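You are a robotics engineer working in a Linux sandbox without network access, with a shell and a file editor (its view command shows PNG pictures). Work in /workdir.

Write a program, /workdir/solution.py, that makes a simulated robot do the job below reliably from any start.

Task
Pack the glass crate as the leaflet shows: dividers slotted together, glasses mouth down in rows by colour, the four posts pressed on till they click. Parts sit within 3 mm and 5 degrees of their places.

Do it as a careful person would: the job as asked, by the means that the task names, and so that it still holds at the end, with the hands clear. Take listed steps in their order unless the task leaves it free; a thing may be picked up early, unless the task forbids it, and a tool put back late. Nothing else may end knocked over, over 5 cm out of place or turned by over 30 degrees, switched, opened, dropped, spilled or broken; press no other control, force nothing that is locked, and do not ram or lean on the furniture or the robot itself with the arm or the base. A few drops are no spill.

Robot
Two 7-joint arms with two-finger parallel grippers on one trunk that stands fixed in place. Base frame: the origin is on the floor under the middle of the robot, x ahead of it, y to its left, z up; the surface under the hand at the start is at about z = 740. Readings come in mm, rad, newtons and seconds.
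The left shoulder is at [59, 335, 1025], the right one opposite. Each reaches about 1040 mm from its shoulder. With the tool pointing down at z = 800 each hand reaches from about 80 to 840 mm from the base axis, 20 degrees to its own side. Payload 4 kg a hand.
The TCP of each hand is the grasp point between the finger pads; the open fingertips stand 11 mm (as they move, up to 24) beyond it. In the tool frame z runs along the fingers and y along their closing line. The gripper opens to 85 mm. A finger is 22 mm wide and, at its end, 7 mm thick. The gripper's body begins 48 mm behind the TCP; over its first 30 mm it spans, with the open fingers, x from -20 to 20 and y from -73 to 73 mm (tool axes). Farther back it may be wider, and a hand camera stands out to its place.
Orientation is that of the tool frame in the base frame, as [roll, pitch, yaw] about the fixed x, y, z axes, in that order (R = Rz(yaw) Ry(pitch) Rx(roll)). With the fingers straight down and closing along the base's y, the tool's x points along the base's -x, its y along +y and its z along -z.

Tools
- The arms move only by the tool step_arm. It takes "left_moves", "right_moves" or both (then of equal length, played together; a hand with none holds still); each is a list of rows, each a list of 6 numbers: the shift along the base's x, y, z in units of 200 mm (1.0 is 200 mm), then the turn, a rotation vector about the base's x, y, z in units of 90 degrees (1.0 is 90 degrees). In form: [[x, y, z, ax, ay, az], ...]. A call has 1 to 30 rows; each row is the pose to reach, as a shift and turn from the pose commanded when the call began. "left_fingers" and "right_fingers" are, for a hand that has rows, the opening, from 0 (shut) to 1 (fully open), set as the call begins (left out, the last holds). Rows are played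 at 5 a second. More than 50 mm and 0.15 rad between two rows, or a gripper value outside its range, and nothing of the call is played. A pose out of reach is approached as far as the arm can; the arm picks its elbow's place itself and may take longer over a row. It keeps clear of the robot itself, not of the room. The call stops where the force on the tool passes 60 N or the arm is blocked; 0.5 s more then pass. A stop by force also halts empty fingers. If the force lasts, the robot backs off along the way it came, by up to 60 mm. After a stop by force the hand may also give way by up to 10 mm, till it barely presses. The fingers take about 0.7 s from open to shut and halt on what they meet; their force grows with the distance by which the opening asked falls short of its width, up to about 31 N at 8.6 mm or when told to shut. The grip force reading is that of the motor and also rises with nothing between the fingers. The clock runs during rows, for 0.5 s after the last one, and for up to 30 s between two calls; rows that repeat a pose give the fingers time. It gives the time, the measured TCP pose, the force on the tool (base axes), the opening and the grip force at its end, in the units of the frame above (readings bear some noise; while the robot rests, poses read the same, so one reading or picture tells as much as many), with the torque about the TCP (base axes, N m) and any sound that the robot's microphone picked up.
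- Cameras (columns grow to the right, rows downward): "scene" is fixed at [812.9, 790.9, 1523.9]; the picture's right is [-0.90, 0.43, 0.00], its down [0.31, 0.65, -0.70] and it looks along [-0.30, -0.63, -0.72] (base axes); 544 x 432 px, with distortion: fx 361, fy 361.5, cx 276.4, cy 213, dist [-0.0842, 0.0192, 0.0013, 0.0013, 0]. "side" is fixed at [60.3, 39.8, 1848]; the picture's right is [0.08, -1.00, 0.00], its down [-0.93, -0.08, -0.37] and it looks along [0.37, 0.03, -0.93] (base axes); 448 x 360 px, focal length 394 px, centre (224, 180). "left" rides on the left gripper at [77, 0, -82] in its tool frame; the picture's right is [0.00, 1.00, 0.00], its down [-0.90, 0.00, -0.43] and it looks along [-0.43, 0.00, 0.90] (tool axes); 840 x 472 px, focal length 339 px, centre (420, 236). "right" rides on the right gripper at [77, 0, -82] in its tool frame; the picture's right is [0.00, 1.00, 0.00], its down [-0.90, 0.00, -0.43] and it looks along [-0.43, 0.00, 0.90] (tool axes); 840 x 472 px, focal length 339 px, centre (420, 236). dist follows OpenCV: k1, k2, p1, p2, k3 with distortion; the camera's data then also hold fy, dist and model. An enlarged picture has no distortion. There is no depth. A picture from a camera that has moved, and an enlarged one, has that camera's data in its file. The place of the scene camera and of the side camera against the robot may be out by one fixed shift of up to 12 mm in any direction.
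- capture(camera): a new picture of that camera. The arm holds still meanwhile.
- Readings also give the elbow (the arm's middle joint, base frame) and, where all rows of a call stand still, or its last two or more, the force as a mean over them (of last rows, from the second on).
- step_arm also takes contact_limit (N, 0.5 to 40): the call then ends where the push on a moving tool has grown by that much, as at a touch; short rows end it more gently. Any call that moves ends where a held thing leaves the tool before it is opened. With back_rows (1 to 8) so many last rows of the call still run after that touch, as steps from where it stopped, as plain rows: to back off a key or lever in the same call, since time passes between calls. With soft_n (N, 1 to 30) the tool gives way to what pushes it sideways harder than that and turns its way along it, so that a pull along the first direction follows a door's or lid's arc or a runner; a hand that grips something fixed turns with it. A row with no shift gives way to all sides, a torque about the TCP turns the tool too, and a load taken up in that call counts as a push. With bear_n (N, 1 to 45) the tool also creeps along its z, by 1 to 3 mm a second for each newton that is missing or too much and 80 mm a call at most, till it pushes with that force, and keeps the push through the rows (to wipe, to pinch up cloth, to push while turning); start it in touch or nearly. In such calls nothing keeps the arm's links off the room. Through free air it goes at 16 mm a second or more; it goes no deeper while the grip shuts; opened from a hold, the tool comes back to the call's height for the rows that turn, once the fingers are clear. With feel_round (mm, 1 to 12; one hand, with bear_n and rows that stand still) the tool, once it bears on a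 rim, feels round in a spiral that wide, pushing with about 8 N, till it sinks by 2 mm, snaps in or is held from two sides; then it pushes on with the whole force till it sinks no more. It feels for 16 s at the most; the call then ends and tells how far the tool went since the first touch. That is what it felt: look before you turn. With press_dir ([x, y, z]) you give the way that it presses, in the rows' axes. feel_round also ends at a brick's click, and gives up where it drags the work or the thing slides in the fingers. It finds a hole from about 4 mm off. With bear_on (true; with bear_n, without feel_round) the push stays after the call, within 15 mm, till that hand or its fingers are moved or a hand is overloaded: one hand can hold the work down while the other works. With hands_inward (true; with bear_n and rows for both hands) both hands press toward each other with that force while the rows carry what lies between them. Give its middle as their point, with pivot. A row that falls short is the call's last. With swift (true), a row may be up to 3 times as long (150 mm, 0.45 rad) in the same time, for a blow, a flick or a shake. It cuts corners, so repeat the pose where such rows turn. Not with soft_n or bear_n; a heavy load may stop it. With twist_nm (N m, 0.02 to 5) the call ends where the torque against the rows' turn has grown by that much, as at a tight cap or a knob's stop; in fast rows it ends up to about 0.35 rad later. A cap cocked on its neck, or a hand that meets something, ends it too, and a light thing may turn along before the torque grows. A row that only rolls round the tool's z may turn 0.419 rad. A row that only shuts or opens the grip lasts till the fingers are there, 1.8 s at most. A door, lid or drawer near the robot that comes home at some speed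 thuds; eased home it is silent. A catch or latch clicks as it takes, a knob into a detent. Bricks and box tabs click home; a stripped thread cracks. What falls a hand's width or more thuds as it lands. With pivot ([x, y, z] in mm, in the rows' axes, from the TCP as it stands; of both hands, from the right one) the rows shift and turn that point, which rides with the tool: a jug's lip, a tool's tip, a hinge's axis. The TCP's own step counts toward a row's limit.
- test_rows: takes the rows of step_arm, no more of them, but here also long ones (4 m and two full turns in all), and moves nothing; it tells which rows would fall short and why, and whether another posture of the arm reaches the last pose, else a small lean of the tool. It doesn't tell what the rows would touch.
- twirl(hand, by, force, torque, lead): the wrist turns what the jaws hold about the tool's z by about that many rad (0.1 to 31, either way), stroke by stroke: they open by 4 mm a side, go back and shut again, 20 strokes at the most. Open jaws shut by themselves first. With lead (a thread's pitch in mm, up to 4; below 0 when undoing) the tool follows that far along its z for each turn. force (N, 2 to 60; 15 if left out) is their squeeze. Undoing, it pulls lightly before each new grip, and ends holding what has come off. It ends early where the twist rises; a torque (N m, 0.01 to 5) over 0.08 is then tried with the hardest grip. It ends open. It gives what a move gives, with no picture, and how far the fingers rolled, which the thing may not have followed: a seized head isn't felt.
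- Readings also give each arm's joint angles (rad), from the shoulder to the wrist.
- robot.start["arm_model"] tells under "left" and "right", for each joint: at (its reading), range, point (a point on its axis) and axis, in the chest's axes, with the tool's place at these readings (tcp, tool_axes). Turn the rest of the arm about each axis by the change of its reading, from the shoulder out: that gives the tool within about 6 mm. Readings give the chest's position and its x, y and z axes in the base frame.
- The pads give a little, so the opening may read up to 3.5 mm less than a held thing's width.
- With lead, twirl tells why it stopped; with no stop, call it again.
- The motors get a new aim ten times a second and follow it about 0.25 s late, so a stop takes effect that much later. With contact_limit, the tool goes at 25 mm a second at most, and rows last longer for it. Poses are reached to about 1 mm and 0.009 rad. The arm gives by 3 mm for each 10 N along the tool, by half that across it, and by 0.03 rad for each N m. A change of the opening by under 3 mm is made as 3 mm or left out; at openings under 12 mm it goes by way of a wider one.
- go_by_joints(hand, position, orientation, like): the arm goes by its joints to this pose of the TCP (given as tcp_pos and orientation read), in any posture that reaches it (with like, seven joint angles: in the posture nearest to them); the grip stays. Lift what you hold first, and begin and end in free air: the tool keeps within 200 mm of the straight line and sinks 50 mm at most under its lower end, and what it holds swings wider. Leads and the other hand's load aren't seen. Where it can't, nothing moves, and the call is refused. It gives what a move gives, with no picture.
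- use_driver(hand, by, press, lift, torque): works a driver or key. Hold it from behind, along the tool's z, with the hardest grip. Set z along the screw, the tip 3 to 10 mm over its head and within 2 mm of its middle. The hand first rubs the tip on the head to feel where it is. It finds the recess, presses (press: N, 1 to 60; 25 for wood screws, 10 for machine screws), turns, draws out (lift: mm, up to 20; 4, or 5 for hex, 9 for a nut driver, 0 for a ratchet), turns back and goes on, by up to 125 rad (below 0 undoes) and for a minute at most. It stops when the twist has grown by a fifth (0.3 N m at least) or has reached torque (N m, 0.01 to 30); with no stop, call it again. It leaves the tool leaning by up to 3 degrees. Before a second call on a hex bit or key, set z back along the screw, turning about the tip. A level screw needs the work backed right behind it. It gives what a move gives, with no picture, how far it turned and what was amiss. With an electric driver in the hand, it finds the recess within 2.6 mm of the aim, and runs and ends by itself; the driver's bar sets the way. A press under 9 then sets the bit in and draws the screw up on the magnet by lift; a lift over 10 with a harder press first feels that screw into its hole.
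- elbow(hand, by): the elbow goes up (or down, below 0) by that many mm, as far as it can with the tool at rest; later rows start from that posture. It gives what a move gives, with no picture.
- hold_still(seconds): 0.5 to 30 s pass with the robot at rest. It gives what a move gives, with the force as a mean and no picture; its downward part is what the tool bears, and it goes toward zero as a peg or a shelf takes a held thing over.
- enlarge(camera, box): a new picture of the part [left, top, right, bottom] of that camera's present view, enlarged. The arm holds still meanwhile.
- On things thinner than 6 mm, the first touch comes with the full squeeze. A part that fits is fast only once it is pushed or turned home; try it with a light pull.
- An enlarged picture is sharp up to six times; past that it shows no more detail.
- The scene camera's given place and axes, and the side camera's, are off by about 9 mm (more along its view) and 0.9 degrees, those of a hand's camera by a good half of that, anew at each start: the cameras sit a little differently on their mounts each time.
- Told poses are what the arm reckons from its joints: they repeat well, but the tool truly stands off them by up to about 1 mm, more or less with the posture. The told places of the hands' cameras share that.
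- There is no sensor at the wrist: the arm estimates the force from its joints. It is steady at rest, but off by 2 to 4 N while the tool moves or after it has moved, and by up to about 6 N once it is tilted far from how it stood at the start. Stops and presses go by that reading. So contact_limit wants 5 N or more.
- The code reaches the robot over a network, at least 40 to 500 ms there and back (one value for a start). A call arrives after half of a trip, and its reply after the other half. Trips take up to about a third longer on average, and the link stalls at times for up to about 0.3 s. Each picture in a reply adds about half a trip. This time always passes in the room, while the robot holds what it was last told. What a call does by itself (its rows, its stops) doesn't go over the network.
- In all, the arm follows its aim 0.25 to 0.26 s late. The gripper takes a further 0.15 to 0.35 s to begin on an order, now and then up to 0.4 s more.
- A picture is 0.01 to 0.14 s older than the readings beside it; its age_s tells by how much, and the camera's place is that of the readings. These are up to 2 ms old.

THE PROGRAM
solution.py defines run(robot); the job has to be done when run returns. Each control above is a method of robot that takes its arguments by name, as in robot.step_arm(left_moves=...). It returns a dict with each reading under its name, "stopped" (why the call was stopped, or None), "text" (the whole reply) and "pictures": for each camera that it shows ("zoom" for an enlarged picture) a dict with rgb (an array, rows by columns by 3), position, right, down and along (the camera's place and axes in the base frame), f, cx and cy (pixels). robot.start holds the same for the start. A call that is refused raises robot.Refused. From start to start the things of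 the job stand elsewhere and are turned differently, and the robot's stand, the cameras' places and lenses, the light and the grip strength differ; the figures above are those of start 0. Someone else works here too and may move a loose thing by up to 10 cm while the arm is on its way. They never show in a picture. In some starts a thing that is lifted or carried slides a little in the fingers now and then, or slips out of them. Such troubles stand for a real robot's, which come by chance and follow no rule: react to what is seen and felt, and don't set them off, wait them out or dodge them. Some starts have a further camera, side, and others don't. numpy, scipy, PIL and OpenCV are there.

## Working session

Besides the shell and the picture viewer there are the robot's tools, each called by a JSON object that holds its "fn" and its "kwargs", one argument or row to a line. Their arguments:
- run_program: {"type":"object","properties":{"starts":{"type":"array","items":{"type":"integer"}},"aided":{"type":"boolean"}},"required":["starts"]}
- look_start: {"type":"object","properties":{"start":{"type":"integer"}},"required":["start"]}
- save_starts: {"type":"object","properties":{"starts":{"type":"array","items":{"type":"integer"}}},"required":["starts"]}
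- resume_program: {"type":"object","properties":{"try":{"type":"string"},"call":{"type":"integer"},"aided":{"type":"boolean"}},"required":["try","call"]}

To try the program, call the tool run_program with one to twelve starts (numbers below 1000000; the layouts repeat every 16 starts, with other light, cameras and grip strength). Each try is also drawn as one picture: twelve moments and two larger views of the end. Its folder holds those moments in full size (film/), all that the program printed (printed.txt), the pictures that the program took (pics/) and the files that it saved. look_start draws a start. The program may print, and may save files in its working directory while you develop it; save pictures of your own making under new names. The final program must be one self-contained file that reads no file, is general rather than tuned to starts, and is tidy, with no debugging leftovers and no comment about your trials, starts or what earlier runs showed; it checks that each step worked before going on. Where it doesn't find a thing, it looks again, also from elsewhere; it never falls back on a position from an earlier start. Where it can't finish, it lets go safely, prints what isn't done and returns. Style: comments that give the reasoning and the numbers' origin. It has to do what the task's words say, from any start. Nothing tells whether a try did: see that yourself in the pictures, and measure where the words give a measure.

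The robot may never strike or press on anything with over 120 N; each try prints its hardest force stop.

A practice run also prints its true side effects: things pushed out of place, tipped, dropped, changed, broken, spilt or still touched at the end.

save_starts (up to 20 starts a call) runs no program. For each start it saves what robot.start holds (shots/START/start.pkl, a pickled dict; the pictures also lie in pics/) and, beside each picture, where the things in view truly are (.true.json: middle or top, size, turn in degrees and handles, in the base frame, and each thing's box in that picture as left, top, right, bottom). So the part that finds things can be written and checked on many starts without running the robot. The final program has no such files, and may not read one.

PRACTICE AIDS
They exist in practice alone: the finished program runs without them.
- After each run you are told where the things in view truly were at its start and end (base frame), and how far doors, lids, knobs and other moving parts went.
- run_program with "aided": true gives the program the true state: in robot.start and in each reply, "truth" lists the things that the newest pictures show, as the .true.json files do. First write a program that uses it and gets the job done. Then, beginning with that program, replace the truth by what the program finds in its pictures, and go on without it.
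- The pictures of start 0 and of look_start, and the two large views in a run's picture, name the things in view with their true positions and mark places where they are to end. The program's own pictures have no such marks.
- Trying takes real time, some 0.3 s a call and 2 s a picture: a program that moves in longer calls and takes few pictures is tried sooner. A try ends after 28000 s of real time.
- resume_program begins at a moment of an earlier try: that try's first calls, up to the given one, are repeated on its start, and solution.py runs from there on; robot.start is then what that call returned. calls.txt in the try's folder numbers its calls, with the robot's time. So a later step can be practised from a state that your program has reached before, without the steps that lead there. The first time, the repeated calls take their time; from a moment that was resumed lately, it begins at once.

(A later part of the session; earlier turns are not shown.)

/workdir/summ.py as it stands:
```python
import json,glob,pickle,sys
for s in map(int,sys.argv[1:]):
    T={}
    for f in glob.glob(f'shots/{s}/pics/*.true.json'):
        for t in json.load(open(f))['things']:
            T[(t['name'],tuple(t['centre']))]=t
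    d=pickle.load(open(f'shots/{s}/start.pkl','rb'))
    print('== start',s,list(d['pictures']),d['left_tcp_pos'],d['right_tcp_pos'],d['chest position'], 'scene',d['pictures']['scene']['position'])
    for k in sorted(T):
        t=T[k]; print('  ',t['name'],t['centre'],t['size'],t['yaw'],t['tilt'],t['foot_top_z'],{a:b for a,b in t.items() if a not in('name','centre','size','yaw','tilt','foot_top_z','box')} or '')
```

```bash
cd /workdir; python3 summ.py 8 9 10 11 12 13 14 15
```

```text
== start 8 ['scene', 'right', 'left', 'side'] [430.6, 162.3, 1091.0] [472.7, -268.2, 1041.6] [0.0, 0.1, 1024.7] scene [ 313.   868.2 1441.3]
   black divider [660.0, 290.0, 766.0] [188.0, 4.0, 36.0] -81.0 0 [748.0, 784.0] 
   black divider [714.0, 299.0, 766.0] [188.0, 4.0, 36.0] -81.0 0 [748.0, 784.0] 
   blue glass [500.0, -329.0, 781.0] [54.0, 54.0, 66.0] 13.0 0 [748.0, 814.0] 
   blue glass [571.0, -321.0, 781.0] [54.0, 54.0, 66.0] -85.0 0 [748.0, 814.0] 
   blue glass [679.0, -400.0, 781.0] [54.0, 54.0, 66.0] -85.0 0 [748.0, 814.0] 
   glass crate [596.0, -23.0, 768.0] [236.0, 236.0, 57.0] -89.0 0 [740.0, 797.0] 
   green glass [464.0, -242.0, 781.0] [54.0, 54.0, 66.0] -85.0 0 [748.0, 814.0] 
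   green glass [552.0, -426.0, 781.0] [54.0, 54.0, 66.0] -87.0 0 [748.0, 814.0] 
   green glass [843.0, -374.0, 773.0] [54.0, 54.0, 66.0] 155.0 0 [740.0, 806.0] 
   orange glass [479.0, -418.0, 781.0] [54.0, 54.0, 66.0] -85.0 0 [748.0, 814.0] 
   orange glass [574.0, -225.0, 781.0] [54.0, 54.0, 66.0] -31.0 0 [748.0, 814.0] 
   orange glass [678.0, -256.0, 781.0] [54.0, 54.0, 66.0] -136.0 0 [748.0, 814.0] 
   stacking post [484.0, 361.0, 759.0] [22.0, 22.0, 41.0] -110.0 90 [744.0, 774.0] 
   stacking post [493.0, 320.0, 759.0] [22.0, 22.0, 41.0] 158.0 90 [743.0, 775.0] 
   white divider [551.0, 272.0, 766.0] [188.0, 4.0, 36.0] -81.0 0 [748.0, 784.0] 
   white divider [605.0, 281.0, 766.0] [188.0, 4.0, 36.0] -81.0 0 [748.0, 784.0] 
== start 9 ['scene', 'right', 'left', 'side'] [423.9, 178.4, 1067.3] [502.3, -206.9, 1046.6] [-0.1, 0.1, 1024.7] scene [ 336.1  874.3 1521.4]
   black divider [571.0, 302.0, 766.0] [188.0, 4.0, 36.0] -93.0 0 [748.0, 784.0] 
   black divider [626.0, 298.0, 766.0] [188.0, 4.0, 36.0] -93.0 0 [748.0, 784.0] 
   blue glass [390.0, -275.0, 781.0] [54.0, 54.0, 66.0] -90.0 0 [748.0, 814.0] 
   blue glass [490.0, -275.0, 781.0] [54.0, 54.0, 66.0] -90.0 0 [748.0, 814.0] 
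   blue glass [717.0, -268.0, 773.0] [54.0, 54.0, 66.0] 111.0 0 [740.0, 806.0] 
   glass crate [522.0, 25.0, 768.0] [236.0, 236.0, 57.0] -92.0 0 [740.0, 797.0] 
   green glass [403.0, -173.0, 781.0] [54.0, 54.0, 66.0] -34.0 0 [748.0, 814.0] 
   green glass [490.0, -363.0, 781.0] [54.0, 54.0, 66.0] -90.0 0 [748.0, 814.0] 
   green glass [569.0, -268.0, 781.0] [54.0, 54.0, 66.0] 89.0 0 [748.0, 814.0] 
   orange glass [365.0, -360.0, 781.0] [54.0, 54.0, 66.0] 91.0 0 [748.0, 814.0] 
   orange glass [490.0, -187.0, 781.0] [54.0, 54.0, 66.0] -90.0 0 [748.0, 814.0] 
   orange glass [721.0, -176.0, 773.0] [54.0, 54.0, 66.0] -70.0 0 [740.0, 806.0] 
   stacking post [396.0, 322.0, 759.0] [22.0, 22.0, 41.0] -14.0 90 [748.0, 770.0] 
   stacking post [399.0, 533.0, 751.0] [22.0, 22.0, 41.0] 114.0 90 [737.0, 765.0] 
   white divider [461.0, 308.0, 766.0] [188.0, 4.0, 36.0] -93.0 0 [748.0, 784.0] 
   white divider [516.0, 305.0, 766.0] [188.0, 4.0, 36.0] -93.0 0 [748.0, 784.0] 
== start 10 ['scene', 'right', 'left', 'side'] [489.1, 391.7, 1044.7] [374.7, -34.5, 1096.1] [0.0, -0.1, 1024.9] scene [ 145.9  794.3 1677.9]
   black divider [530.0, 470.0, 766.0] [188.0, 4.0, 36.0] -93.0 0 [748.0, 784.0] 
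   black divider [585.0, 468.0, 766.0] [188.0, 4.0, 36.0] -93.0 0 [748.0, 784.0] 
   blue glass [327.0, -211.0, 781.0] [54.0, 54.0, 66.0] -91.0 0 [748.0, 814.0] 
   blue glass [427.0, -212.0, 781.0] [54.0, 54.0, 66.0] -91.0 0 [748.0, 814.0] 
   blue glass [533.0, -262.0, 781.0] [54.0, 54.0, 66.0] -92.0 0 [748.0, 814.0] 
   glass crate [419.0, 109.0, 768.0] [236.0, 236.0, 57.0] -84.0 0 [740.0, 797.0] 
   green glass [328.0, -123.0, 781.0] [54.0, 54.0, 66.0] -91.0 0 [748.0, 814.0] 
   green glass [452.0, -291.0, 781.0] [54.0, 54.0, 66.0] -31.0 0 [748.0, 814.0] 
   green glass [669.0, -210.0, 773.0] [54.0, 54.0, 66.0] 171.0 0 [740.0, 806.0] 
   orange glass [350.0, -293.0, 781.0] [54.0, 54.0, 66.0] 171.0 0 [748.0, 814.0] 
   orange glass [413.0, -133.0, 781.0] [54.0, 54.0, 66.0] -44.0 0 [748.0, 814.0] 
   orange glass [625.0, -120.0, 773.0] [54.0, 54.0, 66.0] -96.0 0 [740.0, 806.0] 
   stacking post [272.0, 509.0, 751.0] [22.0, 22.0, 41.0] 175.0 90 [738.0, 764.0] 
   stacking post [319.0, 558.0, 759.0] [22.0, 22.0, 41.0] -93.0 90 [748.0, 770.0] 
   white divider [421.0, 475.0, 766.0] [188.0, 4.0, 36.0] -93.0 0 [748.0, 784.0] 
   white divider [476.0, 473.0, 766.0] [188.0, 4.0, 36.0] -93.0 0 [748.0, 784.0] 
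== start 11 ['scene', 'right', 'left', 'side'] [460.7, 288.3, 1080.7] [446.3, -110.8, 1033.1] [0.1, -0.1, 1024.7] scene [ 102.6  838.  1591.2]
   black divider [561.0, 421.0, 766.0] [188.0, 4.0, 36.0] -91.0 0 [748.0, 784.0] 
   black divider [616.0, 420.0, 766.0] [188.0, 4.0, 36.0] -91.0 0 [748.0, 784.0] 
   blue glass [373.0, -204.0, 781.0] [54.0, 54.0, 66.0] -95.0 0 [748.0, 814.0] 
   blue glass [483.0, -205.0, 781.0] [54.0, 54.0, 66.0] -62.0 0 [748.0, 814.0] 
   blue glass [587.0, -272.0, 781.0] [54.0, 54.0, 66.0] 52.0 0 [748.0, 814.0] 
   glass crate [495.0, 114.0, 768.0] [236.0, 236.0, 57.0] -94.0 0 [740.0, 797.0] 
   green glass [381.0, -116.0, 781.0] [54.0, 54.0, 66.0] -95.0 0 [748.0, 814.0] 
   green glass [475.0, -312.0, 781.0] [54.0, 54.0, 66.0] 170.0 0 [748.0, 814.0] 
   green glass [580.0, -160.0, 781.0] [54.0, 54.0, 66.0] -4.0 0 [748.0, 814.0] 
   orange glass [348.0, -272.0, 781.0] [54.0, 54.0, 66.0] -13.0 0 [748.0, 814.0] 
   orange glass [470.0, -115.0, 781.0] [54.0, 54.0, 66.0] 133.0 0 [748.0, 814.0] 
   orange glass [712.0, -115.0, 773.0] [54.0, 54.0, 66.0] 122.0 0 [740.0, 806.0] 
   stacking post [349.0, 535.0, 759.0] [22.0, 22.0, 41.0] -101.0 90 [748.0, 770.0] 
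   stacking post [388.0, 432.0, 759.0] [22.0, 22.0, 41.0] -69.0 90 [748.0, 770.0] 
   white divider [451.0, 424.0, 766.0] [188.0, 4.0, 36.0] -91.0 0 [748.0, 784.0] 
   white divider [506.0, 422.0, 766.0] [188.0, 4.0, 36.0] -91.0 0 [748.0, 784.0] 
== start 12 ['scene', 'right', 'left', 'side'] [496.1, 222.0, 1056.0] [487.0, -241.2, 1061.8] [0.1, 0.0, 1024.8] scene [ 817.4  679.4 1473.4]
   black divider [469.0, 290.0, 766.0] [188.0, 4.0, 36.0] -93.0 0 [748.0, 784.0] 
   black divider [524.0, 287.0, 766.0] [188.0, 4.0, 36.0] -93.0 0 [748.0, 784.0] 
   blue glass [271.0, -321.0, 781.0] [54.0, 54.0, 66.0] -86.0 0 [748.0, 814.0] 
   blue glass [371.0, -313.0, 781.0] [54.0, 54.0, 66.0] -86.0 0 [748.0, 814.0] 
   blue glass [459.0, -401.0, 781.0] [54.0, 54.0, 66.0] 39.0 0 [748.0, 814.0] 
   glass crate [388.0, -5.0, 768.0] [236.0, 236.0, 57.0] -87.0 0 [740.0, 797.0] 
   green glass [264.0, -233.0, 781.0] [54.0, 54.0, 66.0] -86.0 0 [748.0, 814.0] 
   green glass [377.0, -401.0, 781.0] [54.0, 54.0, 66.0] -86.0 0 [748.0, 814.0] 
   green glass [455.0, -279.0, 781.0] [54.0, 54.0, 66.0] 152.0 0 [748.0, 814.0] 
   orange glass [258.0, -407.0, 781.0] [54.0, 54.0, 66.0] 15.0 0 [748.0, 814.0] 
   orange glass [364.0, -226.0, 781.0] [54.0, 54.0, 66.0] -86.0 0 [748.0, 814.0] 
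   orange glass [643.0, -220.0, 773.0] [54.0, 54.0, 66.0] 69.0 0 [740.0, 806.0] 
   stacking post [223.0, 368.0, 751.0] [22.0, 22.0, 41.0] 165.0 90 [738.0, 764.0] 
   stacking post [291.0, 331.0, 768.0] [22.0, 22.0, 41.0] -93.0 0 [748.0, 789.0] 
   white divider [359.0, 297.0, 766.0] [188.0, 4.0, 36.0] -93.0 0 [748.0, 784.0] 
   white divider [414.0, 293.0, 766.0] [188.0, 4.0, 36.0] -93.0 0 [748.0, 784.0] 
== start 13 ['scene', 'right', 'left', 'side'] [492.7, 229.8, 1011.5] [523.0, -148.6, 1002.1] [-0.0, 0.1, 1024.6] scene [ 218.9 1190.5 1669.8]
   black divider [606.0, 408.0, 766.0] [188.0, 4.0, 36.0] -96.0 0 [748.0, 784.0] 
   black divider [661.0, 402.0, 766.0] [188.0, 4.0, 36.0] -96.0 0 [748.0, 784.0] 
   blue glass [427.0, -245.0, 781.0] [54.0, 54.0, 66.0] -94.0 0 [748.0, 814.0] 
   blue glass [527.0, -251.0, 781.0] [54.0, 54.0, 66.0] -94.0 0 [748.0, 814.0] 
   blue glass [790.0, -193.0, 773.0] [54.0, 54.0, 66.0] 48.0 0 [740.0, 806.0] 
   glass crate [534.0, 74.0, 768.0] [236.0, 236.0, 57.0] -15.0 0 [740.0, 797.0] 
   green glass [432.0, -157.0, 781.0] [54.0, 54.0, 66.0] -94.0 0 [748.0, 814.0] 
   green glass [521.0, -339.0, 781.0] [54.0, 54.0, 66.0] -94.0 0 [748.0, 814.0] 
   green glass [613.0, -246.0, 781.0] [54.0, 54.0, 66.0] 172.0 0 [748.0, 814.0] 
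   orange glass [450.0, -334.0, 781.0] [54.0, 54.0, 66.0] 89.0 0 [748.0, 814.0] 
   orange glass [532.0, -163.0, 781.0] [54.0, 54.0, 66.0] -94.0 0 [748.0, 814.0] 
   orange glass [632.0, -170.0, 781.0] [54.0, 54.0, 66.0] -94.0 0 [748.0, 814.0] 
   stacking post [369.0, 524.0, 751.0] [22.0, 22.0, 41.0] 168.0 90 [738.0, 764.0] 
   stacking post [458.0, 456.0, 759.0] [22.0, 22.0, 41.0] 12.0 90 [748.0, 770.0] 
   white divider [497.0, 419.0, 766.0] [188.0, 4.0, 36.0] -96.0 0 [748.0, 784.0] 
   white divider [551.0, 413.0, 766.0] [188.0, 4.0, 36.0] -96.0 0 [748.0, 784.0] 
== start 14 ['scene', 'right', 'left', 'side'] [435.8, 146.5, 1054.5] [415.3, -198.4, 1086.7] [0.0, 0.1, 1024.9] scene [ 913.8 -557.2 1591.5]
   black divider [524.0, 283.0, 766.0] [188.0, 4.0, 36.0] -83.0 0 [748.0, 784.0] 
   black divider [578.0, 290.0, 766.0] [188.0, 4.0, 36.0] -83.0 0 [748.0, 784.0] 
   blue glass [362.0, -347.0, 781.0] [54.0, 54.0, 66.0] 103.0 0 [748.0, 814.0] 
   blue glass [440.0, -348.0, 781.0] [54.0, 54.0, 66.0] -90.0 0 [748.0, 814.0] 
   blue glass [688.0, -316.0, 773.0] [54.0, 54.0, 66.0] -97.0 0 [740.0, 806.0] 
   glass crate [489.0, -27.0, 768.0] [236.0, 236.0, 57.0] -87.0 0 [740.0, 797.0] 
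   green glass [340.0, -260.0, 781.0] [54.0, 54.0, 66.0] -90.0 0 [748.0, 814.0] 
   green glass [491.0, -451.0, 781.0] [54.0, 54.0, 66.0] -63.0 0 [748.0, 814.0] 
   green glass [559.0, -340.0, 781.0] [54.0, 54.0, 66.0] -90.0 0 [748.0, 814.0] 
   orange glass [340.0, -436.0, 781.0] [54.0, 54.0, 66.0] -90.0 0 [748.0, 814.0] 
   orange glass [440.0, -260.0, 781.0] [54.0, 54.0, 66.0] -90.0 0 [748.0, 814.0] 
   orange glass [680.0, -188.0, 773.0] [54.0, 54.0, 66.0] -125.0 0 [740.0, 806.0] 
   stacking post [316.0, 376.0, 759.0] [22.0, 22.0, 41.0] 47.0 90 [747.0, 771.0] 
   stacking post [358.0, 271.0, 759.0] [22.0, 22.0, 41.0] 176.0 90 [745.0, 773.0] 
   white divider [414.0, 271.0, 766.0] [188.0, 4.0, 36.0] -83.0 0 [748.0, 784.0] 
   white divider [469.0, 277.0, 766.0] [188.0, 4.0, 36.0] -83.0 0 [748.0, 784.0] 
== start 15 ['scene', 'right', 'left', 'side'] [513.3, 178.5, 1046.8] [500.1, -213.0, 1050.2] [0.1, 0.1, 1024.8] scene [ 293.1  929.3 1465.4]
   black divider [527.0, 328.0, 766.0] [188.0, 4.0, 36.0] -89.0 0 [748.0, 784.0] 
   black divider [582.0, 329.0, 766.0] [188.0, 4.0, 36.0] -89.0 0 [748.0, 784.0] 
   blue glass [363.0, -266.0, 781.0] [54.0, 54.0, 66.0] 159.0 0 [748.0, 814.0] 
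   blue glass [438.0, -270.0, 781.0] [54.0, 54.0, 66.0] -178.0 0 [748.0, 814.0] 
   blue glass [525.0, -385.0, 781.0] [54.0, 54.0, 66.0] -92.0 0 [748.0, 814.0] 
   glass crate [468.0, 22.0, 768.0] [236.0, 236.0, 57.0] -88.0 0 [740.0, 797.0] 
   green glass [322.0, -189.0, 781.0] [54.0, 54.0, 66.0] -93.0 0 [748.0, 814.0] 
   green glass [411.0, -371.0, 781.0] [54.0, 54.0, 66.0] -93.0 0 [748.0, 814.0] 
   green glass [512.0, -307.0, 781.0] [54.0, 54.0, 66.0] -178.0 0 [748.0, 814.0] 
   orange glass [311.0, -365.0, 781.0] [54.0, 54.0, 66.0] -93.0 0 [748.0, 814.0] 
   orange glass [422.0, -196.0, 781.0] [54.0, 54.0, 66.0] -93.0 0 [748.0, 814.0] 
   orange glass [669.0, -215.0, 773.0] [54.0, 54.0, 66.0] 135.0 0 [740.0, 806.0] 
   stacking post [290.0, 472.0, 751.0] [22.0, 22.0, 41.0] -164.0 90 [740.0, 762.0] 
   stacking post [335.0, 334.0, 759.0] [22.0, 22.0, 41.0] 112.0 90 [748.0, 770.0] 
   white divider [417.0, 327.0, 766.0] [188.0, 4.0, 36.0] -89.0 0 [748.0, 784.0] 
   white divider [472.0, 327.0, 766.0] [188.0, 4.0, 36.0] -89.0 0 [748.0, 784.0] 
```

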